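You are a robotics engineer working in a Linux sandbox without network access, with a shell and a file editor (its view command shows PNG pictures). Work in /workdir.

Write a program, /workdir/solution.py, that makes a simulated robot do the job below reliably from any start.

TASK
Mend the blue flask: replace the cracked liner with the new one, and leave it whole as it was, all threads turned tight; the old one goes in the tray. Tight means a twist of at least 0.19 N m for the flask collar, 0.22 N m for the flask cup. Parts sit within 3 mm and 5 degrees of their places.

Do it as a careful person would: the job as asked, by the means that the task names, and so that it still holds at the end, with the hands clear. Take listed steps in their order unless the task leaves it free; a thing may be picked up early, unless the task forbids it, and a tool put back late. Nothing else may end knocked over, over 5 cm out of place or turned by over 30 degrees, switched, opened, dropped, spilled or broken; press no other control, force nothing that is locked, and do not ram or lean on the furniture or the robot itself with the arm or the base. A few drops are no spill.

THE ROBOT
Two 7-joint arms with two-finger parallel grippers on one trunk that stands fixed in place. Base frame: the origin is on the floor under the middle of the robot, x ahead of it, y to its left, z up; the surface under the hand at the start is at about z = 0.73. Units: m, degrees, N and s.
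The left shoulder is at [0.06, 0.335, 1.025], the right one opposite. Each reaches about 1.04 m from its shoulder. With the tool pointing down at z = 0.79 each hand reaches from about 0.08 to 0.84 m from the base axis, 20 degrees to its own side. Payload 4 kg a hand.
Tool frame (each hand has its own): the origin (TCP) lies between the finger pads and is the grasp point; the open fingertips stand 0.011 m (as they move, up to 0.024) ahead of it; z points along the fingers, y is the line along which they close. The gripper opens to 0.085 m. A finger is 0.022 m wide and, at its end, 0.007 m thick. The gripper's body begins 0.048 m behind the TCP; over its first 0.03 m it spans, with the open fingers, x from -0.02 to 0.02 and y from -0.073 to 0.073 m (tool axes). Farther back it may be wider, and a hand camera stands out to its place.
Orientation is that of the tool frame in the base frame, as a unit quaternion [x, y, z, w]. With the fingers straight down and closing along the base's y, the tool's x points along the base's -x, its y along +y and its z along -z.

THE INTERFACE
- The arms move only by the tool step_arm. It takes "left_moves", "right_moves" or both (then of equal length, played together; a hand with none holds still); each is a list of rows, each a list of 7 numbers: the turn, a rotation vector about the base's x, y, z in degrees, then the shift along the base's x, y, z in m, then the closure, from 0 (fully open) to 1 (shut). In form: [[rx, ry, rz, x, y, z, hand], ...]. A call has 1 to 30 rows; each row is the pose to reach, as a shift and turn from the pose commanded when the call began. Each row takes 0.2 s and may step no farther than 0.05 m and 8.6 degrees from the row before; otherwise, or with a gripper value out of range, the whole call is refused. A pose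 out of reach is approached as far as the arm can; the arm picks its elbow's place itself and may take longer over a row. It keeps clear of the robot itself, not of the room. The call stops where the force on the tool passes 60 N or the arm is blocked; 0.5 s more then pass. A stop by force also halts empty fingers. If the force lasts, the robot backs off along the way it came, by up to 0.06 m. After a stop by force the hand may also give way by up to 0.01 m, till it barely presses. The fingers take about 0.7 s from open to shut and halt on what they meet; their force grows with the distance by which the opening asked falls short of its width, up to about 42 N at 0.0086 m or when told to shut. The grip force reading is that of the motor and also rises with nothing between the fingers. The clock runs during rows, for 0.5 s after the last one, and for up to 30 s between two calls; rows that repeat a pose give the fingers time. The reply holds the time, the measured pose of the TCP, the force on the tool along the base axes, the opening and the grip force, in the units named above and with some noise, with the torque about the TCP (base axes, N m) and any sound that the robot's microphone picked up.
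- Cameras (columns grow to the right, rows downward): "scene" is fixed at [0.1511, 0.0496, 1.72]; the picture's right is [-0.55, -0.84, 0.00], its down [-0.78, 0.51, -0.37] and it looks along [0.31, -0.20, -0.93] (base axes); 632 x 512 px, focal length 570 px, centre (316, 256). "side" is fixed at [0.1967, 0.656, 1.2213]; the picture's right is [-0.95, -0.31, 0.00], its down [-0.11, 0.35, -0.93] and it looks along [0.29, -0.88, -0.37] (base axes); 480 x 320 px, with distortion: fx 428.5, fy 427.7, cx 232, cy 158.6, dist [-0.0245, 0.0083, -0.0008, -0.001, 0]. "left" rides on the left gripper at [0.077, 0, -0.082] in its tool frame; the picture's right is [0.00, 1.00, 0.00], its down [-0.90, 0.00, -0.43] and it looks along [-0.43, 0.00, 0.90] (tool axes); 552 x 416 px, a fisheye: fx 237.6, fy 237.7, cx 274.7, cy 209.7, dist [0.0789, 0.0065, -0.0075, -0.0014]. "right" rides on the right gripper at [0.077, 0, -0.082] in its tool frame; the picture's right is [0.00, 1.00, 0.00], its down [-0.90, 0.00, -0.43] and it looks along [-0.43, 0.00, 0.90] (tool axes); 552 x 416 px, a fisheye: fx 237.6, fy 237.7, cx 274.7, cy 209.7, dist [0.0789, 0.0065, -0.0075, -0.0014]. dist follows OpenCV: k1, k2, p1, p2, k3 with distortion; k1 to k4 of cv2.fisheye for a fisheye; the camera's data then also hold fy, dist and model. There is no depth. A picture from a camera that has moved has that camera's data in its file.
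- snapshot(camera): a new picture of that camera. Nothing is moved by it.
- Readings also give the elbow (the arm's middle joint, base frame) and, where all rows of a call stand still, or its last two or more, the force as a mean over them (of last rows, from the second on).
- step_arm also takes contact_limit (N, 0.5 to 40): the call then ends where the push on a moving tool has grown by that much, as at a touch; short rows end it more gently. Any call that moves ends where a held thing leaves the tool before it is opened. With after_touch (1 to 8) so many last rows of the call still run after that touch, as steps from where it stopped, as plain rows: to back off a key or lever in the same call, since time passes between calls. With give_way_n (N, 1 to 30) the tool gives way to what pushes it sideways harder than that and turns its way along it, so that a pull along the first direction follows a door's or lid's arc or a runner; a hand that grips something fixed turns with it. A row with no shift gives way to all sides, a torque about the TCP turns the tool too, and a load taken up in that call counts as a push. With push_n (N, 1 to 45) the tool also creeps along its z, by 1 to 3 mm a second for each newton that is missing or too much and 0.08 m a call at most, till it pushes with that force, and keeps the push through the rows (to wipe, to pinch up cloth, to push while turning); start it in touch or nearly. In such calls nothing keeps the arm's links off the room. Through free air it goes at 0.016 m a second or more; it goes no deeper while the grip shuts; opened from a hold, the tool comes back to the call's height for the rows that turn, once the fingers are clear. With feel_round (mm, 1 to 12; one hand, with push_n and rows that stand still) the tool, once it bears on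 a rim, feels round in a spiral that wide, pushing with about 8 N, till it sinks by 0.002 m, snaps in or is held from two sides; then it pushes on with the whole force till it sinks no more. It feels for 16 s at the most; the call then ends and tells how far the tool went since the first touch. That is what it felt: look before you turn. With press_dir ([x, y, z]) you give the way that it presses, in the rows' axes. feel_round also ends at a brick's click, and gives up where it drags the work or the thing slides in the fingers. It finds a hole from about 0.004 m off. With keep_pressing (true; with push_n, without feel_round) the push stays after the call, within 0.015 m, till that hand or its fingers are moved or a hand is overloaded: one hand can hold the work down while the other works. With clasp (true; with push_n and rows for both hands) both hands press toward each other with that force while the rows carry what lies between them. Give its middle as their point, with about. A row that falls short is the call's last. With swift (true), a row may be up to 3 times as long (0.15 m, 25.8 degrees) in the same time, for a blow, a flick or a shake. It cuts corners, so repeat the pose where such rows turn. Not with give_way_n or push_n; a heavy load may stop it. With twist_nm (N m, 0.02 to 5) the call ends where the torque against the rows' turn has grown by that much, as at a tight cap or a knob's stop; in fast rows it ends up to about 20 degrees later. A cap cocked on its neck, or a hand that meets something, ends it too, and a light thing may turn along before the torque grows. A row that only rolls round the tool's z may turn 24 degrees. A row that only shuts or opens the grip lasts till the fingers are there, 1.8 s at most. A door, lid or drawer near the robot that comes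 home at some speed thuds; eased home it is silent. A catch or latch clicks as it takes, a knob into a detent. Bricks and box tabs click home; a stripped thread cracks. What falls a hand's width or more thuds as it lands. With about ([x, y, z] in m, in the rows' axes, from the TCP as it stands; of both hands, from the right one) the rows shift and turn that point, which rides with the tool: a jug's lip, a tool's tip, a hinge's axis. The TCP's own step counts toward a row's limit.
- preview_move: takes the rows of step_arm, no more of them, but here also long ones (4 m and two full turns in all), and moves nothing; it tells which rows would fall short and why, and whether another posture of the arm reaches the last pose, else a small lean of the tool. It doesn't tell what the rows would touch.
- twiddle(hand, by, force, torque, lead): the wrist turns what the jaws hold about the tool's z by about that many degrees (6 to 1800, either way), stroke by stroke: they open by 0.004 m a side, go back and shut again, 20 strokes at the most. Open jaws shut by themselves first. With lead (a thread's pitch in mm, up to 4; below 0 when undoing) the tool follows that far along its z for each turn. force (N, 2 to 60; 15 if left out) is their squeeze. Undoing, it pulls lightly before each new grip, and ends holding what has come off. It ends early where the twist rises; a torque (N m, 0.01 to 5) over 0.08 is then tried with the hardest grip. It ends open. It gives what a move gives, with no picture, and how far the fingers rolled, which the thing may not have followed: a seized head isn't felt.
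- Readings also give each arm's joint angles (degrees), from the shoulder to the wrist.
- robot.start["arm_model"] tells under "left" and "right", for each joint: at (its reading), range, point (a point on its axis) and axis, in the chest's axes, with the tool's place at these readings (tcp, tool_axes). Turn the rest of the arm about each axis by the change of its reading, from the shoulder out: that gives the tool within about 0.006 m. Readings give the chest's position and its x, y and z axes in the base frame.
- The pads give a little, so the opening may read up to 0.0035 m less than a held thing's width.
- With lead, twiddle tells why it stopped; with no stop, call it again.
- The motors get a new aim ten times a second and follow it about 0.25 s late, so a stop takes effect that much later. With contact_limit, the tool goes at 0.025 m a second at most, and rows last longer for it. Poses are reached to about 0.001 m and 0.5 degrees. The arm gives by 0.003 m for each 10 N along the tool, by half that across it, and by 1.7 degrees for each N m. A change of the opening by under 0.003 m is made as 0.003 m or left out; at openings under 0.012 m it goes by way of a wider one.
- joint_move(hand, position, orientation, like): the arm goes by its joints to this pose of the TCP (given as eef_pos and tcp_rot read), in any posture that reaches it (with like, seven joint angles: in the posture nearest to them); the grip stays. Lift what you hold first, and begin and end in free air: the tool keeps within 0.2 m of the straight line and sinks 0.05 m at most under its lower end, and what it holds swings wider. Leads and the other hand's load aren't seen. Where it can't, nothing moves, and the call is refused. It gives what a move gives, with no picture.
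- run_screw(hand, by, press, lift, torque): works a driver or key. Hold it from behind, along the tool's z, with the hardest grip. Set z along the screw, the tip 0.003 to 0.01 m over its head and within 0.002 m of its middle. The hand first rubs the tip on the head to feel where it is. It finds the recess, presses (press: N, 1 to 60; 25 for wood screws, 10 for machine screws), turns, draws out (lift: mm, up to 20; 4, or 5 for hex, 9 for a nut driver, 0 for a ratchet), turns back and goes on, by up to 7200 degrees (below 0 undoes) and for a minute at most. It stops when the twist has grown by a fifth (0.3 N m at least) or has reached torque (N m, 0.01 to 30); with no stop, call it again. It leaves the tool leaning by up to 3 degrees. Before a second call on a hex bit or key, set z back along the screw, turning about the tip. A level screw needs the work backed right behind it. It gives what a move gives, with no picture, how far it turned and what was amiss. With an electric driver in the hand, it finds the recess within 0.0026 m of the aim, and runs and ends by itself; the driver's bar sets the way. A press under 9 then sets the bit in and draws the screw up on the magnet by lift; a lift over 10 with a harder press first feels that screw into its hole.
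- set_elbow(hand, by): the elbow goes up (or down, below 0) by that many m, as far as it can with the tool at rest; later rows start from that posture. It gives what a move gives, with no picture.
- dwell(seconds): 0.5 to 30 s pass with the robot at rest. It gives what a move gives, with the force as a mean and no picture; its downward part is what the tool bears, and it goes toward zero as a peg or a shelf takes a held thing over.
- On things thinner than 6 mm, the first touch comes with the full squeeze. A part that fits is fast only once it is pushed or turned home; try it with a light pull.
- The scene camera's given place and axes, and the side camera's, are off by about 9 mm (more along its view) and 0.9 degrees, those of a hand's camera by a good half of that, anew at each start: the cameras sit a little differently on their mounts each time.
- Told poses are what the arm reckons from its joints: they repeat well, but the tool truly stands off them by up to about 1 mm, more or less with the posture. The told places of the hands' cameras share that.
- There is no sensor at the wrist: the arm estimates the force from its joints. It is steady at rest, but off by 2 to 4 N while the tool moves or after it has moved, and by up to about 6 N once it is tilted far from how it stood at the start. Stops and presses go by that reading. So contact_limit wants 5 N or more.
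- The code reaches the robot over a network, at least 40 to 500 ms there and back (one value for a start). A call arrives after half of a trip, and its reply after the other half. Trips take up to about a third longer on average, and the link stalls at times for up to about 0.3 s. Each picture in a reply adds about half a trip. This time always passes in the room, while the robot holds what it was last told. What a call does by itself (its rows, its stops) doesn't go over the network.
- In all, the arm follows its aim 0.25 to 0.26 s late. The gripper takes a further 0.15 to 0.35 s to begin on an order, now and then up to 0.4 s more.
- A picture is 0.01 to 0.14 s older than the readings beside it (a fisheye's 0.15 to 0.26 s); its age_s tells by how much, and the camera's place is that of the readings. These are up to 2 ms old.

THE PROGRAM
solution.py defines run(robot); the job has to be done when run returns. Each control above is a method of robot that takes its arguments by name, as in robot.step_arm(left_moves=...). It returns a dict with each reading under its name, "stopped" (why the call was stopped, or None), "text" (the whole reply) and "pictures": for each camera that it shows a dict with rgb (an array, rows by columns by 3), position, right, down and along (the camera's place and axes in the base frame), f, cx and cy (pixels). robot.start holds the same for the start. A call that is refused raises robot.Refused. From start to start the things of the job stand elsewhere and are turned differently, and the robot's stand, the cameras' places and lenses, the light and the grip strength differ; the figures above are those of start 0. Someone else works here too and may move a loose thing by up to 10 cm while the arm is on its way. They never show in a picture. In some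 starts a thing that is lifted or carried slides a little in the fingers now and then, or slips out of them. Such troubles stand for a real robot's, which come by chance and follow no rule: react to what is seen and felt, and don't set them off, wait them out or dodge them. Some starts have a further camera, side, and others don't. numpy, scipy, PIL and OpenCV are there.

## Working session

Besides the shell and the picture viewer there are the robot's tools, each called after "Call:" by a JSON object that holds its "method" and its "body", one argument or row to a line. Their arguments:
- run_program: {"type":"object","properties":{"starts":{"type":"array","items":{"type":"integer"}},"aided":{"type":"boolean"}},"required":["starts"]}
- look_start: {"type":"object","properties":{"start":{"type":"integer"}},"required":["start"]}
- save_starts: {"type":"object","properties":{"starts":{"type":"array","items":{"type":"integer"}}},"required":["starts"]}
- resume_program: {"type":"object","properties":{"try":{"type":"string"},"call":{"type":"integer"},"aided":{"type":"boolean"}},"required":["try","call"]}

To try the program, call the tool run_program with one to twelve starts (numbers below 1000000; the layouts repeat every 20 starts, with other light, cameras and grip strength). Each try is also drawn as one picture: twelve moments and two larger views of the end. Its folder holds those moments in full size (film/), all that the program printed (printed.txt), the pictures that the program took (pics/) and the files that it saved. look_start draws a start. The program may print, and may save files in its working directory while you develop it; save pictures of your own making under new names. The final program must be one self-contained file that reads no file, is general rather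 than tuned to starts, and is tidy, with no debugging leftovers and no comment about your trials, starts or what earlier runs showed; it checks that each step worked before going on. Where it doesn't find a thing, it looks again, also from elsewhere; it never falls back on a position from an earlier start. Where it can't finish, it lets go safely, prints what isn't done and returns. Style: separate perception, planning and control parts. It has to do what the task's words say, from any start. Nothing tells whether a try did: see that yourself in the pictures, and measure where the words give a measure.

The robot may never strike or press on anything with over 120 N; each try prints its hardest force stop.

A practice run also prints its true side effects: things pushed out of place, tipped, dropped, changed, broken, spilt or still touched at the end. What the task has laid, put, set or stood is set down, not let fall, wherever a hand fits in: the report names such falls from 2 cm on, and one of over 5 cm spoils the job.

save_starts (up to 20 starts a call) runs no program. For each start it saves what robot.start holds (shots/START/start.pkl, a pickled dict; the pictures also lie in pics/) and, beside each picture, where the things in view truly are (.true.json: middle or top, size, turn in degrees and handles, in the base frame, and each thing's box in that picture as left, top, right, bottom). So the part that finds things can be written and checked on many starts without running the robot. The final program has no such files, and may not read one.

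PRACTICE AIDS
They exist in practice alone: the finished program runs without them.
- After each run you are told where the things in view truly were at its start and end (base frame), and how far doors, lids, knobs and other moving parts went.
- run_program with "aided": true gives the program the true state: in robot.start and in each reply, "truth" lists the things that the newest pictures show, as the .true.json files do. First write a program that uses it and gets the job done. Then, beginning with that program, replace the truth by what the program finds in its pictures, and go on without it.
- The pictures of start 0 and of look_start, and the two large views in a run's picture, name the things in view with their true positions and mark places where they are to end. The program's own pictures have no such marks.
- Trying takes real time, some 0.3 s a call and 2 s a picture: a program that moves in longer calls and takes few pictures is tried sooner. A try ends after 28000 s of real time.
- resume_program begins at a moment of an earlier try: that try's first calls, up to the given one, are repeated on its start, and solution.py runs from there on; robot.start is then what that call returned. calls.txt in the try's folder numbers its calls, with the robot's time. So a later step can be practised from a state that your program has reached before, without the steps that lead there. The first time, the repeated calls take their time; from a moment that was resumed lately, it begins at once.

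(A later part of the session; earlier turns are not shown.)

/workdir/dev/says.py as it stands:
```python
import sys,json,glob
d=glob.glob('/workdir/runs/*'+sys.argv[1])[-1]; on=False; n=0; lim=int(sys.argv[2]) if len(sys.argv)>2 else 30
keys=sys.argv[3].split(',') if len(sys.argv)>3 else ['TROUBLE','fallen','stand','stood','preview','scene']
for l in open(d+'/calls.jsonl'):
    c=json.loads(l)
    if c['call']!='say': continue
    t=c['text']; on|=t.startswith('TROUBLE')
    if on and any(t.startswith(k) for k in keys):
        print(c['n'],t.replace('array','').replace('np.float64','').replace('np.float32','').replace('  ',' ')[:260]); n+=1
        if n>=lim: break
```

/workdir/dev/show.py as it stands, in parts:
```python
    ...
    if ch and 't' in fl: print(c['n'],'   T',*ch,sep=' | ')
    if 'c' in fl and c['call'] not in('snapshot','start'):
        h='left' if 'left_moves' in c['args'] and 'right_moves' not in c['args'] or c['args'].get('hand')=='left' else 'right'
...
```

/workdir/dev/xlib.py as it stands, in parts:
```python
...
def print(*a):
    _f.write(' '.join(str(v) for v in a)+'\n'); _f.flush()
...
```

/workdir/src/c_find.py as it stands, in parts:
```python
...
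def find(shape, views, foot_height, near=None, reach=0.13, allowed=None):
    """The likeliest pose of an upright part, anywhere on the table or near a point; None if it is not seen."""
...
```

Call:
{"method": "run_program", "body": {
  "starts": [4202,4204,4206,4208,4209,4211,4213,4214,4216,4217]
}}

```text
start 4202: the program ran to its end; ended at 889 s after 403 calls; force stops 0; side effects: none; picture: runs/048_start4202/film.png
truly, at the start (base frame, m): flask casing middle [0.514, 0.096, 0.805], turned -117.0 degrees; new liner middle [0.464, 0.196, 0.817], turned -163.0 degrees; flask cup middle [0.514, 0.096, 0.896], turned -117.0 degrees; tray top [0.415, -0.19, 0.734], turned -90.0 degrees; tray middle [0.415, -0.19, 0.745], turned -90.0 degrees
truly, at the end (base frame, m): 
truly, parts that move: teal mailer right inner wall turns from 90 (shut) to 0 (open) degrees: -0 at the start, -0 to -0 on the way, -0 at the end; teal mailer right wall top turns from 90 (shut) to 0 (open) degrees: -0 at the start, -0 to -0 on the way, -0 at the end; teal mailer right back ear turns from 90 (shut) to 0 (open) degrees: 0 at the start, 0 to 0 on the way, 0 at the end; teal mailer right lid wing turns from 90 (shut) to 0 (open) degrees: 0 at the start, 0 to 0 on the way, 0 at the end; teal mailer right outer wall turns from 90 (shut) to 0 (open) degrees: -0 at the start, -0 to -0 on the way, -0 at the end; teal mailer right front ear turns from 90 (shut) to 0 (open) degrees: -0 at the start, -0 to -0 on the way, -0 at the end
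TEST DROP collar [ 0.62 -0.14]
Trouble: the collar was dropped for the test.
Trouble: the right hand was stopped: stopped in row 4 (right hand): the arm was blocked (upper arm on something outside); the commanded pose is now the measured one.
Trouble: the collar cannot be gripped where it lies.
Trouble: the collar cannot be gripped where it lies.
Trouble: the collar cannot be gripped where it lies.
Trouble: the collar cannot be gripped where it lies.
Trouble: the collar cannot be gripped where it lies.
Trouble: the collar cannot be gripped where it lies.
Trouble: the collar cannot be gripped where it lies.
Trouble: the collar cannot be gripped where it lies.
Trouble: the collar cannot be gripped where it lies.
Not done: the new liner is not known to be in place on the flask.
Not done: the collar is not known to be in place on the flask.
Not done: the stopper is not known to be in place on the flask.
Not done: the cup is not known to be in place on the flask.
Not done: the cracked liner is not known to be in the tray.

start 4204: the program ran to its end; ended at 770 s after 416 calls; force stops 0; side effects: none; picture: runs/048_start4204/film.png
truly, at the start (base frame, m): flask casing middle [0.604, 0.167, 0.805], turned -80.0 degrees; new liner middle [0.696, 0.273, 0.817], turned -92.0 degrees; flask cup middle [0.604, 0.167, 0.896], turned -80.0 degrees; tray top [0.477, -0.038, 0.734], turned -168.0 degrees; tray middle [0.477, -0.038, 0.745], turned -168.0 degrees; lemon box middle [0.565, 0.405, 0.739], turned -4.0 degrees; lime box middle [0.585, 0.485, 0.739], turned 3.0 degrees; teal mailer right inner wall middle [0.445, 0.508, 0.731], turned to -0.0 degrees (shut 90.0, open 0.0); teal mailer right wall top middle [0.445, 0.535, 0.731],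 turned to -0.0 degrees (shut 90.0, open 0.0); teal mailer right outer wall middle [0.445, 0.562, 0.731], turned to -0.0 degrees (shut 90.0, open 0.0); teal mailer right back ear middle [0.517, 0.569, 0.731], turned to 0.0 degrees (shut 90.0, open 0.0); teal mailer right lid wing middle [0.593, 0.577, 0.731], turned to 0.0 degrees (shut 90.0, open 0.0); teal mailer right front ear middle [0.372, 0.569, 0.731], turned to -0.0 degrees (shut 90.0, open 0.0)
truly, at the end (base frame, m): flask casing middle [0.605, 0.166, 0.805], turned -88.0 degrees; new liner middle [0.606, 0.166, 0.825], turned -119.0 degrees; flask cup middle [0.605, 0.166, 0.896], turned 4.0 degrees; cracked liner middle [0.477, -0.037, 0.821], turned -8.0 degrees; tray top [0.477, -0.038, 0.734], turned -168.0 degrees; lemon box middle [0.565, 0.405, 0.739], turned -4.0 degrees; lime box middle [0.585, 0.485, 0.739], turned 3.0 degrees; teal mailer right inner wall middle [0.445, 0.508, 0.731], turned to -0.0 degrees (shut 90.0, open 0.0); teal mailer right wall top middle [0.445, 0.535, 0.731], turned to -0.0 degrees (shut 90.0, open 0.0); teal mailer right back ear middle [0.517, 0.569, 0.731], turned to 0.0 degrees (shut 90.0, open 0.0); teal mailer right lid wing middle [0.593, 0.577, 0.731], turned to 0.0 degrees (shut 90.0, open 0.0); teal mailer right outer wall middle [0.445, 0.562, 0.731], turned to -0.0 degrees (shut 90.0, open 0.0); tray middle [0.477, -0.038, 0.745], turned -168.0 degrees; teal mailer right front ear middle [0.372, 0.569, 0.731], turned to -0.0 degrees (shut 90.0, open 0.0)
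truly, parts that move: teal mailer right inner wall turns from 90 (shut) to 0 (open) degrees: -0 at the start, -0 to -0 on the way, -0 at the end; teal mailer right wall top turns from 90 (shut) to 0 (open) degrees: -0 at the start, -0 to -0 on the way, -0 at the end; teal mailer right outer wall turns from 90 (shut) to 0 (open) degrees: -0 at the start, -0 to -0 on the way, -0 at the end; teal mailer right back ear turns from 90 (shut) to 0 (open) degrees: 0 at the start, 0 to 0 on the way, 0 at the end; teal mailer right lid wing turns from 90 (shut) to 0 (open) degrees: 0 at the start, 0 to 0 on the way, 0 at the end; teal mailer right front ear turns from 90 (shut) to 0 (open) degrees: -0 at the start, -0 to -0 on the way, -0 at the end; teal mailer tuck flap turns from 90 (shut) to 0 (open) degrees: -0 at the start, -0 to -0 on the way, -0 at the end; teal mailer lid turns from 90 (shut) to 0 (open) degrees: -0 at the start, -0 to -0 on the way, -0 at the end
TEST DROP new liner [0.36 0.1 ]
Trouble: the new liner was dropped for the test.
Done: the flask is mended and the cracked liner is in the tray.

start 4206: the program ran to its end; ended at 858 s after 452 calls; force stops 0; side effects: none; picture: runs/048_start4206/film.png
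truly, at the start (base frame, m): flask casing middle [0.438, 0.033, 0.805], turned -127.0 degrees; new liner middle [0.569, 0.217, 0.817], turned -35.0 degrees; flask cup middle [0.438, 0.033, 0.896], turned -127.0 degrees; tray top [0.565, -0.24, 0.734], turned -90.0 degrees; tray middle [0.565, -0.24, 0.745], turned -90.0 degrees; lemon box middle [0.615, 0.355, 0.739], turned -4.0 degrees; teal mailer right inner wall middle [0.495, 0.458, 0.731], turned to -0.0 degrees (shut 90.0, open 0.0)
truly, at the end (base frame, m): flask casing middle [0.437, 0.033, 0.805], turned -133.0 degrees; new liner middle [0.436, 0.033, 0.825], turned -72.0 degrees; flask cup middle [0.437, 0.033, 0.896], turned -41.0 degrees; cracked liner middle [0.566, -0.247, 0.821], turned -69.0 degrees; lemon box middle [0.615, 0.355, 0.739], turned -4.0 degrees; tray middle [0.565, -0.247, 0.745], turned -91.0 degrees; teal mailer right inner wall middle [0.495, 0.458, 0.731], turned to -0.0 degrees (shut 90.0, open 0.0); teal mailer right wall top middle [0.495, 0.485, 0.731], turned to -0.0 degrees (shut 90.0, open 0.0)
truly, parts that move: teal mailer right inner wall turns from 90 (shut) to 0 (open) degrees: -0 at the start, -0 to -0 on the way, -0 at the end; teal mailer right wall top turns from 90 (shut) to 0 (open) degrees: -0 at the start, -0 to -0 on the way, -0 at the end; teal mailer right outer wall turns from 90 (shut) to 0 (open) degrees: -0 at the start, -0 to -0 on the way, -0 at the end; teal mailer right back ear turns from 90 (shut) to 0 (open) degrees: 0 at the start, 0 to 0 on the way, 0 at the end; teal mailer right front ear turns from 90 (shut) to 0 (open) degrees: -0 at the start, -0 to -0 on the way, -0 at the end; teal mailer right lid wing turns from 90 (shut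) to 0 (open) degrees: 0 at the start, 0 to 0 on the way, 0 at the end; teal mailer back wall turns from 90 (shut) to 0 (open) degrees: -0 at the start, -0 to -0 on the way, -0 at the end
TEST DROP new liner [ 0.58 -0.1 ]
Trouble: the new liner was dropped for the test.
Done: the flask is mended and the cracked liner is in the tray.

start 4208: the program ran to its end; ended at 501 s after 232 calls; force stops 0; side effects: none; picture: runs/048_start4208/film.png
truly, at the start (base frame, m): flask casing middle [0.36, 0.012, 0.805], turned -123.0 degrees; new liner middle [0.416, 0.187, 0.817], turned 169.0 degrees; flask cup middle [0.36, 0.012, 0.896], turned -123.0 degrees; tray top [0.415, -0.19, 0.734], turned -90.0 degrees; tray middle [0.415, -0.19, 0.745], turned -90.0 degrees; lemon box middle [0.465, 0.405, 0.739], turned -4.0 degrees
truly, at the end (base frame, m): flask casing middle [0.359, 0.012, 0.805], turned -123.0 degrees; new liner middle [0.414, 0.058, 0.752], turned -178.0 degrees; flask cup middle [0.359, 0.012, 0.896], turned -123.0 degrees; tray top [0.415, -0.19, 0.734], turned -90.0 degrees; tray middle [0.415, -0.19, 0.745], turned -90.0 degrees; lemon box middle [0.465, 0.405, 0.739], turned -4.0 degrees; lime box middle [0.485, 0.485, 0.739], turned 3.0 degrees; teal mailer right inner wall middle [0.345, 0.508, 0.731], turned to -0.0 degrees (shut 90.0, open 0.0); teal mailer right wall top middle [0.345, 0.535, 0.731], turned to -0.0 degrees (shut 90.0, open 0.0)
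truly, parts that move: teal mailer right inner wall turns from 90 (shut) to 0 (open) degrees: -0 at the start, -0 to -0 on the way, -0 at the end; teal mailer right wall top turns from 90 (shut) to 0 (open) degrees: -0 at the start, -0 to -0 on the way, -0 at the end; teal mailer right outer wall turns from 90 (shut) to 0 (open) degrees: -0 at the start, -0 to -0 on the way, -0 at the end; teal mailer right back ear turns from 90 (shut) to 0 (open) degrees: 0 at the start, 0 to 0 on the way, 0 at the end; teal mailer right lid wing turns from 90 (shut) to 0 (open) degrees: 0 at the start, 0 to 0 on the way, 0 at the end; teal mailer right front ear turns from 90 (shut) to 0 (open) degrees: -0 at the start, -0 to -0 on the way, -0 at the end
Trouble: the new liner has slipped out of the left hand.
Trouble: the new liner cannot be gripped where it lies.
Trouble: the new liner cannot be gripped where it lies.
Trouble: the new liner cannot be gripped where it lies.
Trouble: the new liner cannot be gripped where it lies.
Trouble: the new liner cannot be gripped where it lies.
Trouble: the new liner cannot be gripped where it lies.
Trouble: the new liner cannot be gripped where it lies.
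Trouble: the new liner cannot be gripped where it lies.
Trouble: the new liner cannot be gripped where it lies.
Trouble: the new liner cannot be gripped where it lies.
Trouble: the new liner cannot be gripped where it lies.
Not done: the new liner is not known to be in place on the flask.
Not done: the collar is not known to be in place on the flask.
Not done: the stopper is not known to be in place on the flask.
Not done: the cup is not known to be in place on the flask.
Not done: the cracked liner is not known to be in the tray.

start 4209: the program ran to its end; ended at 1129 s after 665 calls; force stops 0; side effects: none; picture: runs/048_start4209/film.png
truly, at the start (base frame, m): flask casing middle [0.416, 0.104, 0.805], turned -72.0 degrees; new liner middle [0.551, 0.118, 0.817], turned -117.0 degrees; flask cup middle [0.416, 0.104, 0.896], turned -72.0 degrees; tray top [0.515, -0.19, 0.734], turned -90.0 degrees; tray middle [0.515, -0.19, 0.745], turned -90.0 degrees; lemon box middle [0.565, 0.405, 0.739], turned -4.0 degrees
truly, at the end (base frame, m): 
truly, parts that move: teal mailer right inner wall turns from 90 (shut) to 0 (open) degrees: -0 at the start, -0 to -0 on the way, -0 at the end; teal mailer right wall top turns from 90 (shut) to 0 (open) degrees: -0 at the start, -0 to -0 on the way, -0 at the end; teal mailer right outer wall turns from 90 (shut) to 0 (open) degrees: -0 at the start, -0 to -0 on the way, -0 at the end; teal mailer right front ear turns from 90 (shut) to 0 (open) degrees: -0 at the start, -0 to -0 on the way, -0 at the end; teal mailer right back ear turns from 90 (shut) to 0 (open) degrees: 0 at the start, 0 to 0 on the way, 0 at the end; teal mailer right lid wing turns from 90 (shut) to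 0 (open) degrees: 0 at the start, 0 to 0 on the way, 0 at the end
TEST DROP collar [ 0.34 -0.1 ]
Trouble: the collar was dropped for the test.
Not done: the new liner is not known to be in place on the flask.
Not done: the collar is not known to be in place on the flask.
Not done: the stopper is not known to be in place on the flask.
Not done: the cup is not known to be in place on the flask.
Not done: the cracked liner is not known to be in the tray.

start 4211: the program ran to its end; ended at 880 s after 480 calls; force stops 0; side effects: none; picture: runs/048_start4211/film.png
truly, at the start (base frame, m): flask casing middle [0.618, 0.045, 0.805], turned -73.0 degrees; new liner middle [0.496, 0.075, 0.817], turned 47.0 degrees; flask cup middle [0.618, 0.045, 0.896], turned -73.0 degrees; tray top [0.515, -0.19, 0.734], turned -90.0 degrees; tray middle [0.515, -0.19, 0.745], turned -90.0 degrees; lemon box middle [0.565, 0.405, 0.739], turned -4.0 degrees
truly, at the end (base frame, m): flask casing middle [0.617, 0.044, 0.805], turned -78.0 degrees; new liner middle [0.617, 0.044, 0.825], turned -20.0 degrees; flask cup middle [0.617, 0.044, 0.896], turned -106.0 degrees; cracked liner middle [0.518, -0.19, 0.821], turned 125.0 degrees; leaflet middle [0.847, 0.014, 0.863], turned -95.0 degrees; lemon box middle [0.565, 0.405, 0.739], turned -4.0 degrees; tray middle [0.515, -0.19, 0.745], turned -90.0 degrees; lime box middle [0.585, 0.485, 0.739], turned 3.0 degrees
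truly, parts that move: teal mailer right inner wall turns from 90 (shut) to 0 (open) degrees: -0 at the start, -0 to -0 on the way, -0 at the end; teal mailer right wall top turns from 90 (shut) to 0 (open) degrees: -0 at the start, -0 to -0 on the way, -0 at the end; teal mailer right outer wall turns from 90 (shut) to 0 (open) degrees: -0 at the start, -0 to -0 on the way, -0 at the end; teal mailer right back ear turns from 90 (shut) to 0 (open) degrees: 0 at the start, 0 to 0 on the way, 0 at the end; teal mailer right front ear turns from 90 (shut) to 0 (open) degrees: -0 at the start, -0 to -0 on the way, -0 at the end
TEST DROP new liner [0.42 0.02]
Trouble: the new liner was dropped for the test.
Trouble: the cup has slipped out of the right hand.
Done: the flask is mended and the cracked liner is in the tray.

start 4213: the program ran to its end; ended at 728 s after 408 calls; force stops 0; side effects: none; picture: runs/048_start4213/film.png
truly, at the start (base frame, m): flask casing middle [0.536, 0.073, 0.805], turned -88.0 degrees; new liner middle [0.437, 0.057, 0.817], turned 158.0 degrees; flask cup middle [0.536, 0.073, 0.896], turned -88.0 degrees; tray top [0.477, -0.08, 0.734], turned 92.0 degrees; tray middle [0.477, -0.08, 0.745], turned 92.0 degrees; leaflet middle [0.774, -0.144, 0.863], turned -90.0 degrees; teal mailer right inner wall middle [0.395, 0.358, 0.731], turned to -0.0 degrees (shut 90.0, open 0.0); lemon box middle [0.515, 0.255, 0.739], turned -4.0 degrees; teal mailer right wall top middle [0.395, 0.385, 0.731], turned to -0.0 degrees (shut 90.0, open 0.0); lime box middle [0.535, 0.335, 0.739], turned 3.0 degrees; teal mailer right outer wall middle [0.395, 0.412, 0.731], turned to -0.0 degrees (shut 90.0, open 0.0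)
truly, at the end (base frame, m): flask casing middle [0.536, 0.075, 0.805], turned -88.0 degrees; new liner middle [0.536, 0.075, 0.825], turned 138.0 degrees; flask cup middle [0.536, 0.075, 0.896], turned 149.0 degrees; cracked liner middle [0.478, -0.081, 0.821], turned 96.0 degrees; tray top [0.477, -0.08, 0.734], turned 92.0 degrees; lemon box middle [0.515, 0.255, 0.739], turned -4.0 degrees; lime box middle [0.535, 0.335, 0.739], turned 3.0 degrees; teal mailer right inner wall middle [0.395, 0.358, 0.731], turned to -0.0 degrees (shut 90.0, open 0.0); teal mailer right wall top middle [0.395, 0.385, 0.731], turned to -0.0 degrees (shut 90.0, open 0.0); teal mailer right back ear middle [0.467, 0.419, 0.731], turned to 0.0 degrees (shut 90.0, open 0.0); teal mailer right lid wing middle [0.543, 0.427, 0.731], turned to 0.0 degrees (shut 90.0, open 0.0); teal mailer right outer wall middle [0.395, 0.412, 0.731], turned to -0.0 degrees (shut 90.0, open 0.0); tray middle [0.477, -0.08, 0.745], turned 92.0 degrees; teal mailer right front ear middle [0.323, 0.419, 0.731], turned to -0.0 degrees (shut 90.0, open 0.0); teal mailer back wall middle [0.469, 0.52, 0.731], turned to -0.0 degrees (shut 90.0, open 0.0); teal mailer lid middle [0.542, 0.52, 0.731], turned to -0.0 degrees (shut 90.0, open 0.0)
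truly, parts that move: teal mailer right inner wall turns from 90 (shut) to 0 (open) degrees: -0 at the start, -0 to -0 on the way, -0 at the end; teal mailer right wall top turns from 90 (shut) to 0 (open) degrees: -0 at the start, -0 to -0 on the way, -0 at the end; teal mailer right outer wall turns from 90 (shut) to 0 (open) degrees: -0 at the start, -0 to -0 on the way, -0 at the end; teal mailer right back ear turns from 90 (shut) to 0 (open) degrees: 0 at the start, 0 to 0 on the way, 0 at the end; teal mailer right front ear turns from 90 (shut) to 0 (open) degrees: -0 at the start, -0 to -0 on the way, -0 at the end; teal mailer right lid wing turns from 90 (shut) to 0 (open) degrees: 0 at the start, 0 to 0 on the way, 0 at the end; teal mailer lid turns from 90 (shut) to 0 (open) degrees: -0 at the start, -0 to -0 on the way, -0 at the end; teal mailer back wall turns from 90 (shut) to 0 (open) degrees: -0 at the start, -0 to -0 on the way, -0 at the end
Trouble: the right hand was stopped: stopped in row 3 (right hand): the arm was blocked (upper arm on something outside); the commanded pose is now the measured one.
Done: the flask is mended and the cracked liner is in the tray.

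start 4214: the program ran to its end; ended at 1099 s after 626 calls; force stops 0; side effects: none; picture: runs/048_start4214/film.png
truly, at the start (base frame, m): flask casing middle [0.51, 0.164, 0.805], turned -94.0 degrees; new liner middle [0.527, 0.247, 0.817], turned 124.0 degrees; flask cup middle [0.51, 0.164, 0.896], turned -94.0 degrees; tray top [0.328, 0.045, 0.734], turned 18.0 degrees; lemon box middle [0.465, 0.405, 0.739], turned -4.0 degrees; tray middle [0.328, 0.045, 0.745], turned 18.0 degrees; lime box middle [0.485, 0.485, 0.739], turned 3.0 degrees; teal mailer right inner wall middle [0.345, 0.508, 0.731], turned to -0.0 degrees (shut 90.0, open 0.0); teal mailer right wall top middle [0.345, 0.535, 0.731], turned to -0.0 degrees (shut 90.0, open 0.0); teal mailer right back ear middle [0.417, 0.569, 0.731], turned to 0.0 degrees (shut 90.0, open 0.0); teal mailer right outer wall middle [0.345, 0.562, 0.731], turned to -0.0 degrees (shut 90.0, open 0.0); teal mailer right lid wing middle [0.493, 0.577, 0.731], turned to 0.0 degrees (shut 90.0, open 0.0); teal mailer right front ear middle [0.272, 0.569, 0.731], turned to -0.0 degrees (shut 90.0, open 0.0)
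truly, at the end (base frame, m): flask casing middle [0.511, 0.163, 0.805], turned -98.0 degrees; new liner middle [0.511, 0.163, 0.825], turned -67.0 degrees; flask cup middle [0.511, 0.163, 0.896], turned 11.0 degrees; cracked liner middle [0.327, 0.041, 0.821], turned 102.0 degrees; tray top [0.328, 0.045, 0.734], turned 18.0 degrees; lemon box middle [0.465, 0.405, 0.739], turned -4.0 degrees; lime box middle [0.485, 0.485, 0.739], turned 3.0 degrees; teal mailer right inner wall middle [0.345, 0.508, 0.731], turned to -0.0 degrees (shut 90.0, open 0.0); tray middle [0.328, 0.045, 0.745], turned 18.0 degrees; teal mailer right wall top middle [0.345, 0.535, 0.731], turned to -0.0 degrees (shut 90.0, open 0.0); teal mailer right outer wall middle [0.345, 0.562, 0.731], turned to -0.0 degrees (shut 90.0, open 0.0); teal mailer right front ear middle [0.272, 0.569, 0.731], turned to -0.0 degrees (shut 90.0, open 0.0)
truly, parts that move: teal mailer right inner wall turns from 90 (shut) to 0 (open) degrees: -0 at the start, -0 to -0 on the way, -0 at the end; teal mailer right wall top turns from 90 (shut) to 0 (open) degrees: -0 at the start, -0 to -0 on the way, -0 at the end; teal mailer right back ear turns from 90 (shut) to 0 (open) degrees: 0 at the start, 0 to 0 on the way, 0 at the end; teal mailer right outer wall turns from 90 (shut) to 0 (open) degrees: -0 at the start, -0 to -0 on the way, -0 at the end; teal mailer right lid wing turns from 90 (shut) to 0 (open) degrees: 0 at the start, 0 to 0 on the way, 0 at the end; teal mailer right front ear turns from 90 (shut) to 0 (open) degrees: -0 at the start, -0 to -0 on the way, -0 at the end
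TEST DROP cup [ 0.44 -0.1 ]
Trouble: the cup was dropped for the test.
Trouble: the right hand was stopped: stopped in row 5 (right hand): the arm was blocked (upper arm on something outside); the commanded pose is now the measured one.
Trouble: the stopper cannot be gripped where it stands.
Trouble: joint_move was refused: it found no way there; nothing moved.
Done: the flask is mended and the cracked liner is in the tray.

start 4216: the program ran to its end; ended at 896 s after 432 calls; force stops 0; side effects: none; picture: runs/048_start4216/film.png
truly, at the start (base frame, m): flask casing middle [0.351, -0.033, 0.805], turned -20.0 degrees; new liner middle [0.466, 0.005, 0.817], turned -112.0 degrees; flask cup middle [0.351, -0.033, 0.896], turned -20.0 degrees; tray top [0.415, -0.24, 0.734], turned -90.0 degrees; tray middle [0.415, -0.24, 0.745], turned -90.0 degrees; leaflet middle [0.711, 0.015, 0.863], turned -107.0 degrees; lemon box middle [0.465, 0.355, 0.739], turned -4.0 degrees
truly, at the end (base frame, m): flask casing middle [0.351, -0.032, 0.805], turned -18.0 degrees; new liner middle [0.35, -0.032, 0.825], turned 159.0 degrees; flask cup middle [0.351, -0.032, 0.896], turned 94.0 degrees; cracked liner middle [0.416, -0.245, 0.821], turned 38.0 degrees; tray middle [0.415, -0.24, 0.745], turned -90.0 degrees; lemon box middle [0.465, 0.355, 0.739], turned -4.0 degrees; leaflet middle [0.711, 0.015, 0.863], turned -107.0 degrees
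truly, parts that move: teal mailer right inner wall turns from 90 (shut) to 0 (open) degrees: -0 at the start, -0 to -0 on the way, -0 at the end; teal mailer right lid wing turns from 90 (shut) to 0 (open) degrees: 0 at the start, 0 to 0 on the way, 0 at the end; teal mailer right back ear turns from 90 (shut) to 0 (open) degrees: 0 at the start, 0 to 0 on the way, 0 at the end; teal mailer right wall top turns from 90 (shut) to 0 (open) degrees: -0 at the start, -0 to -0 on the way, -0 at the end; teal mailer right outer wall turns from 90 (shut) to 0 (open) degrees: -0 at the start, -0 to -0 on the way, -0 at the end; teal mailer right front ear turns from 90 (shut) to 0 (open) degrees: -0 at the start, -0 to -0 on the way, -0 at the end
Trouble: the right hand fell short of a pose.
Trouble: the right hand fell short of a pose.
Trouble: the cracked liner has slipped out of the right hand.
Done: the flask is mended and the cracked liner is in the tray.

start 4217: the program ran to its end; ended at 1986 s after 874 calls; force stops 0; side effects: none; picture: runs/048_start4217/film.png
truly, at the start (base frame, m): flask casing middle [0.594, 0.086, 0.805], turned -73.0 degrees; new liner middle [0.478, 0.119, 0.817], turned 102.0 degrees; flask cup middle [0.594, 0.086, 0.896], turned -73.0 degrees; tray top [0.515, -0.19, 0.734], turned -90.0 degrees; lemon box middle [0.565, 0.405, 0.739], turned -4.0 degrees; tray middle [0.515, -0.19, 0.745], turned -90.0 degrees; lime box middle [0.585, 0.485, 0.739], turned 3.0 degrees; teal mailer right inner wall middle [0.445, 0.508, 0.731], turned to -0.0 degrees (shut 90.0, open 0.0); teal mailer right wall top middle [0.445, 0.535, 0.731], turned to -0.0 degrees (shut 90.0, open 0.0); teal mailer right outer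 wall middle [0.445, 0.562, 0.731], turned to -0.0 degrees (shut 90.0, open 0.0)
truly, at the end (base frame, m): flask casing middle [0.518, 0.025, 0.805], turned -85.0 degrees; new liner middle [0.518, 0.025, 0.825], turned -19.0 degrees; flask stopper middle [0.538, -0.061, 0.745], turned -168.0 degrees; flask collar middle [0.518, 0.025, 0.887], turned 33.0 degrees; flask cup middle [0.381, 0.06, 0.77], turned 159.0 degrees; cracked liner middle [0.517, -0.194, 0.821], turned -7.0 degrees; tray top [0.515, -0.19, 0.734], turned -90.0 degrees; tray middle [0.515, -0.19, 0.745], turned -90.0 degrees; lemon box middle [0.565, 0.405, 0.739], turned -4.0 degrees; teal mailer right inner wall middle [0.445, 0.508, 0.731], turned to -0.0 degrees (shut 90.0, open 0.0); teal mailer right wall top middle [0.445, 0.535, 0.731], turned to -0.0 degrees (shut 90.0, open 0.0); lime box middle [0.585, 0.485, 0.739], turned 3.0 degrees
truly, parts that move: teal mailer right inner wall turns from 90 (shut) to 0 (open) degrees: -0 at the start, -0 to -0 on the way, -0 at the end; teal mailer right wall top turns from 90 (shut) to 0 (open) degrees: -0 at the start, -0 to -0 on the way, -0 at the end; teal mailer right outer wall turns from 90 (shut) to 0 (open) degrees: -0 at the start, -0 to -0 on the way, -0 at the end; teal mailer right back ear turns from 90 (shut) to 0 (open) degrees: 0 at the start, 0 to 0 on the way, 0 at the end; teal mailer right front ear turns from 90 (shut) to 0 (open) degrees: -0 at the start, -0 to -0 on the way, -0 at the end; teal mailer right lid wing turns from 90 (shut) to 0 (open) degrees: 0 at the start, 0 to 0 on the way, 0 at the end
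Trouble: the new liner has slipped out of the left hand.
TEST DROP stopper [ 0.58 -0.08]
Trouble: the stopper was dropped for the test.
Trouble: the stopper has slipped out of the right hand.
Trouble: the cup does not go into its place.
Trouble: the cup does not go into its place.
Trouble: the right hand did not get hold of the cup.
Trouble: the flask or the tray is not found.
Trouble: the cup does not go into its place.
Trouble: the flask or the tray is not found.
Trouble: the flask or the tray is not found.
Not done: the cup is not known to be in place on the flask.
Not done: the cracked liner is not known to be in the tray.
```

```bash
cd /workdir; sed -i "s/if 'c' in fl and c\['call'\] not in('snapshot','start'):/if 'c' in fl and c['call'] not in('snapshot','start','preview_move'):/" dev/show.py; python - <<'EOF'
import json,glob
for d in sorted(glob.glob('/workdir/runs/048_*')):
    for l in open(d+'/calls.jsonl'):
        c=json.loads(l)
        if c['call']=='say': continue
        r=c['reply']
        if 'blocked' in (r.get('stopped') or '') or (c['call']=='step_arm' and 'out of reach' in r['text']): print(d[-4:],c['n'],c['stack'][1:-2],r['right_eef_pos'],r['right_elbow'],(r['stopped'] or r['text'][r['text'].find('out of reach'):])[:100])
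EOF
python dev/says.py 048_start4217 40 TROUBLE,fallen,stand,stood,scene,seat,slide,height | cut -c1-230
```

```text
4202 238 ['stand_up', 'follow', 'go'] [0.6361, -0.1812, 0.8935] [0.3019, -0.4359, 1.3521] stopped in row 4 (right hand): the arm was blocked (upper arm on something outside); the commanded p
4213 89 ['take_off', 'set_down', '_tipping_carry', 'follow', 'go'] [0.3962, -0.2459, 0.8226] [0.274, -0.5841, 1.2829] stopped in row 3 (right hand): the arm was blocked (upper arm on something outside); the commanded p
4214 139 ['stand_up', 'follow', 'go'] [0.4192, -0.1229, 0.9022] [0.2421, -0.4269, 1.392] stopped in row 5 (right hand): the arm was blocked (upper arm on something outside); the commanded p
4214 140 ['stand_up', 'lower', 'feel'] [0.4193, -0.1202, 0.8662] [0.273, -0.426, 1.3749] stopped in row 12 (right hand): the arm was blocked (upper arm on something outside); the commanded 
4214 141 ['stand_up', 'lower', 'feel'] [0.42, -0.1135, 0.8348] [0.3051, -0.438, 1.3491] stopped in row 11 (right hand): the arm was blocked (upper arm on something outside); the commanded 
28 TROUBLE the new liner has slipped out of the left hand
50 scene ['cracked liner', 'collar', 'stopper', 'cup'] [0.5926 0.0851] {'new liner': ([0.48 , 0.114])} {}
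62 slide new liner 0.0 0.5 0.99
94 slide casing 0.0 0.0 1.0
95 height cup [-0.0017 -0.0017 -0.001 ] 0.57
116 slide cup 0.0 0.0 1.0
127 slide casing 10.5 0.0 1.0
152 TROUBLE the stopper was dropped for the test
177 fallen stopper 16 [((0.28), (0.34), [0.579, -0.081, 0.75], 90, -140), ((0.24), (0.3), [0.579, -0.082, 0.75], 90, -150), ((0.22), (0.27), [0.568, -0.09, 0.75], 90, 40)]
177 scene ['cracked liner', 'collar'] [0.5186 0.0206] {'new liner': ([0.4013, 0.1006]), 'cup': ([ 0.3998, -0.0609])} {'stopper': (([ 0.5906, -0.0713, 0.75 ]), ([-0.766 , -0.6428, 0.  ]))}
181 stand stopper right [0.0008 0.0015] 0.39 [ 0. 0. -1.] [ 0. 0. -1.] Pose(foot=([ 0.6703, -0.2279, 0.75 ]), axis=([ 0.6254, -0.7803, 0.  ]), quality=0.0)
196 stood Pose(foot=([ 0.6699, -0.228 , 0.75 ]), axis=([ 0.6256, -0.7801, -0.0018]), quality=0.0) Pose(foot=([ 0.6703, -0.2279, 0.75 ]), axis=([ 0.6254, -0.7803, 0.  ]), quality=0.0)
222 fallen stopper 63 [((0.29), (0.36), [0.677, -0.24, 0.75], 90, -50), ((0.28), (0.34), [0.681, -0.246, 0.75], 60, 110), ((0.27), (0.33), [0.682, -0.246, 0.75], 60, 120)]
222 scene ['cracked liner', 'collar'] [0.5189 0.0209] {'new liner': ([0.4013, 0.1006]), 'cup': ([ 0.3998, -0.0609])} {'stopper': (([ 0.6668, -0.2281, 0.75 ]), ([ 0.6428, -0.766 , 0.  ]))}
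229 stand stopper right [ 0.0008 -0.0023] 0.45 [ 0. 0. -1.] [ 0. 0. -1.] Pose(foot=([ 0.6715, -0.287 , 0.75 ]), axis=([ 0.548 , -0.8365, 0.  ]), quality=0.0)
245 stood Pose(foot=([ 0.6715, -0.2869, 0.75 ]), axis=([ 0.5651, -0.825 , -0.0017]), quality=0.0) Pose(foot=([ 0.6715, -0.287 , 0.75 ]), axis=([ 0.548 , -0.8365, 0.  ]), quality=0.0)
271 scene ['cracked liner', 'collar'] [0.5186 0.0206] {'new liner': ([0.4013, 0.1006]), 'cup': ([ 0.3998, -0.0609]), 'stopper': ([ 0.678, -0.304])} {}
289 slide casing 0.0 0.0 1.0
290 height collar [-0.0021 -0.0025 -0.0017] 0.41
316 slide collar 0.0 0.0 1.0
328 slide casing 0.0 0.0 1.0
338 slide cracked liner 0.0 0.5 0.99
349 slide casing 0.0 0.0 1.0
361 slide new liner 0.0 0.0 1.0
362 slide casing 0.0 0.0 1.0
365 seat new liner 0.0001 [0.0016 0.0003]
373 slide casing 0.0 0.0 1.0
385 slide collar 2.5 -0.5 0.04
386 slide casing 0.0 0.0 1.0
387 seat collar 0.0005 [-0.0005 0.0002]
424 height collar [ 0.   0.0002 -0.0002] 0.42
430 slide casing 0.0 0.5 0.85
444 slide stopper -1.0 -13.0 0.82
445 slide casing 0.0 0.5 0.85
447 TROUBLE the stopper has slipped out of the right hand
473 scene ['new liner', 'collar', 'stopper'] [0.5176 0.0219] {'cup': ([ 0.3998, -0.0609]), 'cracked liner': ([ 0.5172, -0.194 ])} {}
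491 slide casing 0.0 0.0 1.0
502 slide stopper -2.0 -7.0 0.8
513 slide casing 0.0 0.0 1.0
526 slide stopper 0.5 0.0 0.83
```

```bash
cd /workdir; python dev/show.py 048_start4208 22 44 c | grep -v "tray\|bare\|find" | cut -c1-190; python dev/says.py 048_start4208 3 fallen,scene; python dev/says.py 048_start4209 9 fallen,stand,stood
```

```text
22 44s fly/go/move l [0.4151, 0.1877, 0.9341] F [1.4, -0.6, 1.3] gap 0.0573  
23 44s locate new liner True (array([0.0003, 0.    ]), (0.46))
24 46s close_on/go/move l [0.4145, 0.1868, 0.9342] F [1.3, -0.5, 0.4] gap 0.0573  
25 48s close_on/feel/move l [0.415, 0.1868, 0.9106] F [1.5, 1.1, 1.0] gap 0.0573  
26 50s grip/set_gap/rows l [0.415, 0.1867, 0.9111] F [1.4, 1.1, 1.0] gap 0.0319  
27 50s note new liner 0
28 50s preview left every row is in reach
29 52s bring/go/move l [0.4148, 0.1871, 0.9265] F [1.7, -1.6, 0.0] gap 0.0319  
30 55s bring/go/move l [0.4601, 0.0994, 0.9259] F [0.4, -1.3, 1.9] gap 0.0 stopped in row 11 (left hand): the held thing left the tool; the comma 
30 55s TROUBLE the new liner has slipped out of the left hand
31 57s clear_hands/set_gap/rows l [0.46, 0.0994, 0.9258] F [0.1, -1.8, 0.9] gap 0.0201  
32 59s let_go/go/move l [0.4596, 0.0995, 1.0008] F [2.3, 0.1, -0.9] gap 0.0201  
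33 62s clear_hands/go/move l [0.4, 0.2999, 1.1002] F [0.1, -1.7, 0.3] gap 0.0201  
34 64s clear_hands/set_gap/rows l [0.4002, 0.2996, 1.1] F [0.0, -1.7, 0.2] gap 0.0853  
35 70s survey/tour/change_posture l [0.3999, 0.2998, 1.1199] F [1.5, -1.1, 0.6] gap 0.0853  
36 76s survey/tour/change_posture r [0.3994, -0.2597, 1.1202] F [1.1, -0.6, -1.1] gap 0.0853  
37 78s survey/tour/move r [0.402, -0.1114, 1.0797] F [1.4, 0.9, -0.8] gap 0.0853  
40 83s survey/tour/move r [0.5127, -0.1027, 1.1206] F [0.2, 0.8, -1.8] gap 0.0853  
43 86s survey/tour/move r [0.5023, -0.1428, 1.0497] F [1.2, 0.5, -0.5] gap 0.0853  
52 fallen new liner 5 [((0.21), (0.27), [0.416, 0.058, 0.753], 90, -90), ((0.2), (0.26), [0.414, 0.058, 0.753], 90, -85), ((0.17), (0.22), [0.415, 0.056, 0.753], 90, 95)]
52 scene ['cracked liner', 'collar', 'stopper', 'cup'] [0.3594 0.0123] {} {'new liner': (([0.4155, 0.1448, 0.7534]), ([-0., -1., 0.]))}
70 fallen new liner 5 [((0.21), (0.28), [0.415, 0.058, 0.753], 90, -90), ((0.2), (0.26), [0.414, 0.058, 0.753], 90, -85), ((0.17), (0.22), [0.414, 0.056, 0.753], 90, 95)]
155 fallen collar 1 [((0.33), (0.46), [0.362, -0.17, 0.749], 180, 0)]
162 stand collar right [ 0.   -0.0008] 0.5 [ 0. 0. -1.] [ 0. 0. -1.] Pose(foot=([ 0.36 , -0.14 , 0.7677]), axis=([ 0., 0., -1.]), quality=0.0)
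177 stood Pose(foot=([ 0.3599, -0.1402, 0.7676]), axis=([ 0.0062, -0.0057, -1.  ]), quality=0.0) Pose(foot=([ 0.36 , -0.14 , 0.7677]), axis=([ 0., 0., -1.]), quality=0.0)
203 fallen collar 1 [((0.34), (0.47), [0.36, -0.14, 0.749], 180, 0)]
210 stand collar right [ 0.   -0.0008] 0.52 [ 0. 0. -1.] [ 0. 0. -1.] Pose(foot=([ 0.36 , -0.14 , 0.7677]), axis=([ 0., 0., -1.]), quality=0.0)
225 stood Pose(foot=([ 0.3596, -0.1396, 0.7676]), axis=([-0.004 , 0.0019, -1.  ]), quality=0.0) Pose(foot=([ 0.36 , -0.14 , 0.7677]), axis=([ 0., 0., -1.]), quality=0.0)
251 fallen collar 1 [((0.31), (0.44), [0.36, -0.139, 0.749], 180, 0)]
258 stand collar right [0. 0.] 0.52 [ 0. 0. -1.] [ 0. 0. -1.] Pose(foot=([ 0.34 , -0.14 , 0.7677]), axis=([ 0., 0., -1.]), quality=0.0)
273 stood Pose(foot=([ 0.3402, -0.1398, 0.7675]), axis=([-0.0021, -0.0048, -1.  ]), quality=0.0) Pose(foot=([ 0.34 , -0.14 , 0.7677]), axis=([ 0., 0., -1.]), quality=0.0)
```

```bash
cd /workdir && ls && wc -l src/*.py && ls dev tmp | head -120
```

```text
dev
pics
runs
shots
solution.py
src
start0
tmp
   146 src/a_head.py
   235 src/b_view.py
   356 src/c_find.py
   621 src/d_plan.py
   225 src/e_control.py
   571 src/f_job.py
  2154 total
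dev:
col.py
crop.py
e1.py
e10.py
e2.py
e3.py
e4.py
e5.py
e6.py
e7.py
e8.py
e9.py
fal.py
fal2.py
fal3.py
fal4.py
fal5.py
fal6.py
fal7.py
fal8.py
final.py
geo.py
hook.py
jumps.py
lay.py
lib.py
log.txt
margins.py
mk.sh
mont.py
near.py
rec.py
replay.py
s1.py
s2.py
says.py
scenes.py
show.py
sim.py
sim2.py
t1.py
t10.py
t11.py
t12.py
t13.py
t14.py
t15.py
t16.py
t17.py
t18.py
t19.py
t2.py
t20.py
t21.py
t22.py
t23.py
t24.py
t25.py
t26.py
t3.py
t30.py
t31.py
t4.py
t40.py
t41.py
t42.py
t43.py
t44.py
t45.py
t46.py
t5.py
t6.py
t7.py
t8.py
t9.py
x1.py
x2.py
x_back.py
x_drop.py
x_fall.py
x_lean.py
x_prev.py
x_snag.py
x_tip.py
x_tip2.py
x_trouble.py
x_wedge.py
xlib.py

tmp:
a.png
a.txt
b.png
b.txt
bad2_0.pkl
bad2_10.pkl
bad_0_0.pkl
bad_0_1.pkl
bad_0_2.pkl
bad_0_5.pkl
bad_10_0.pkl
bad_10_1.pkl
c.png
c.txt
c1.png
cal.pkl
f.png
f4_045_start4000.txt
f4_045_start4001.txt
f4_045_start4005.txt
f4_045_start4007.txt
f4_045_start4010.txt
f4_045_start4012.txt
f4_045_start4015.txt
f4_045_start4019.txt
final_v1.py
final_v2.py
final_v3.py
final_v4.py
```

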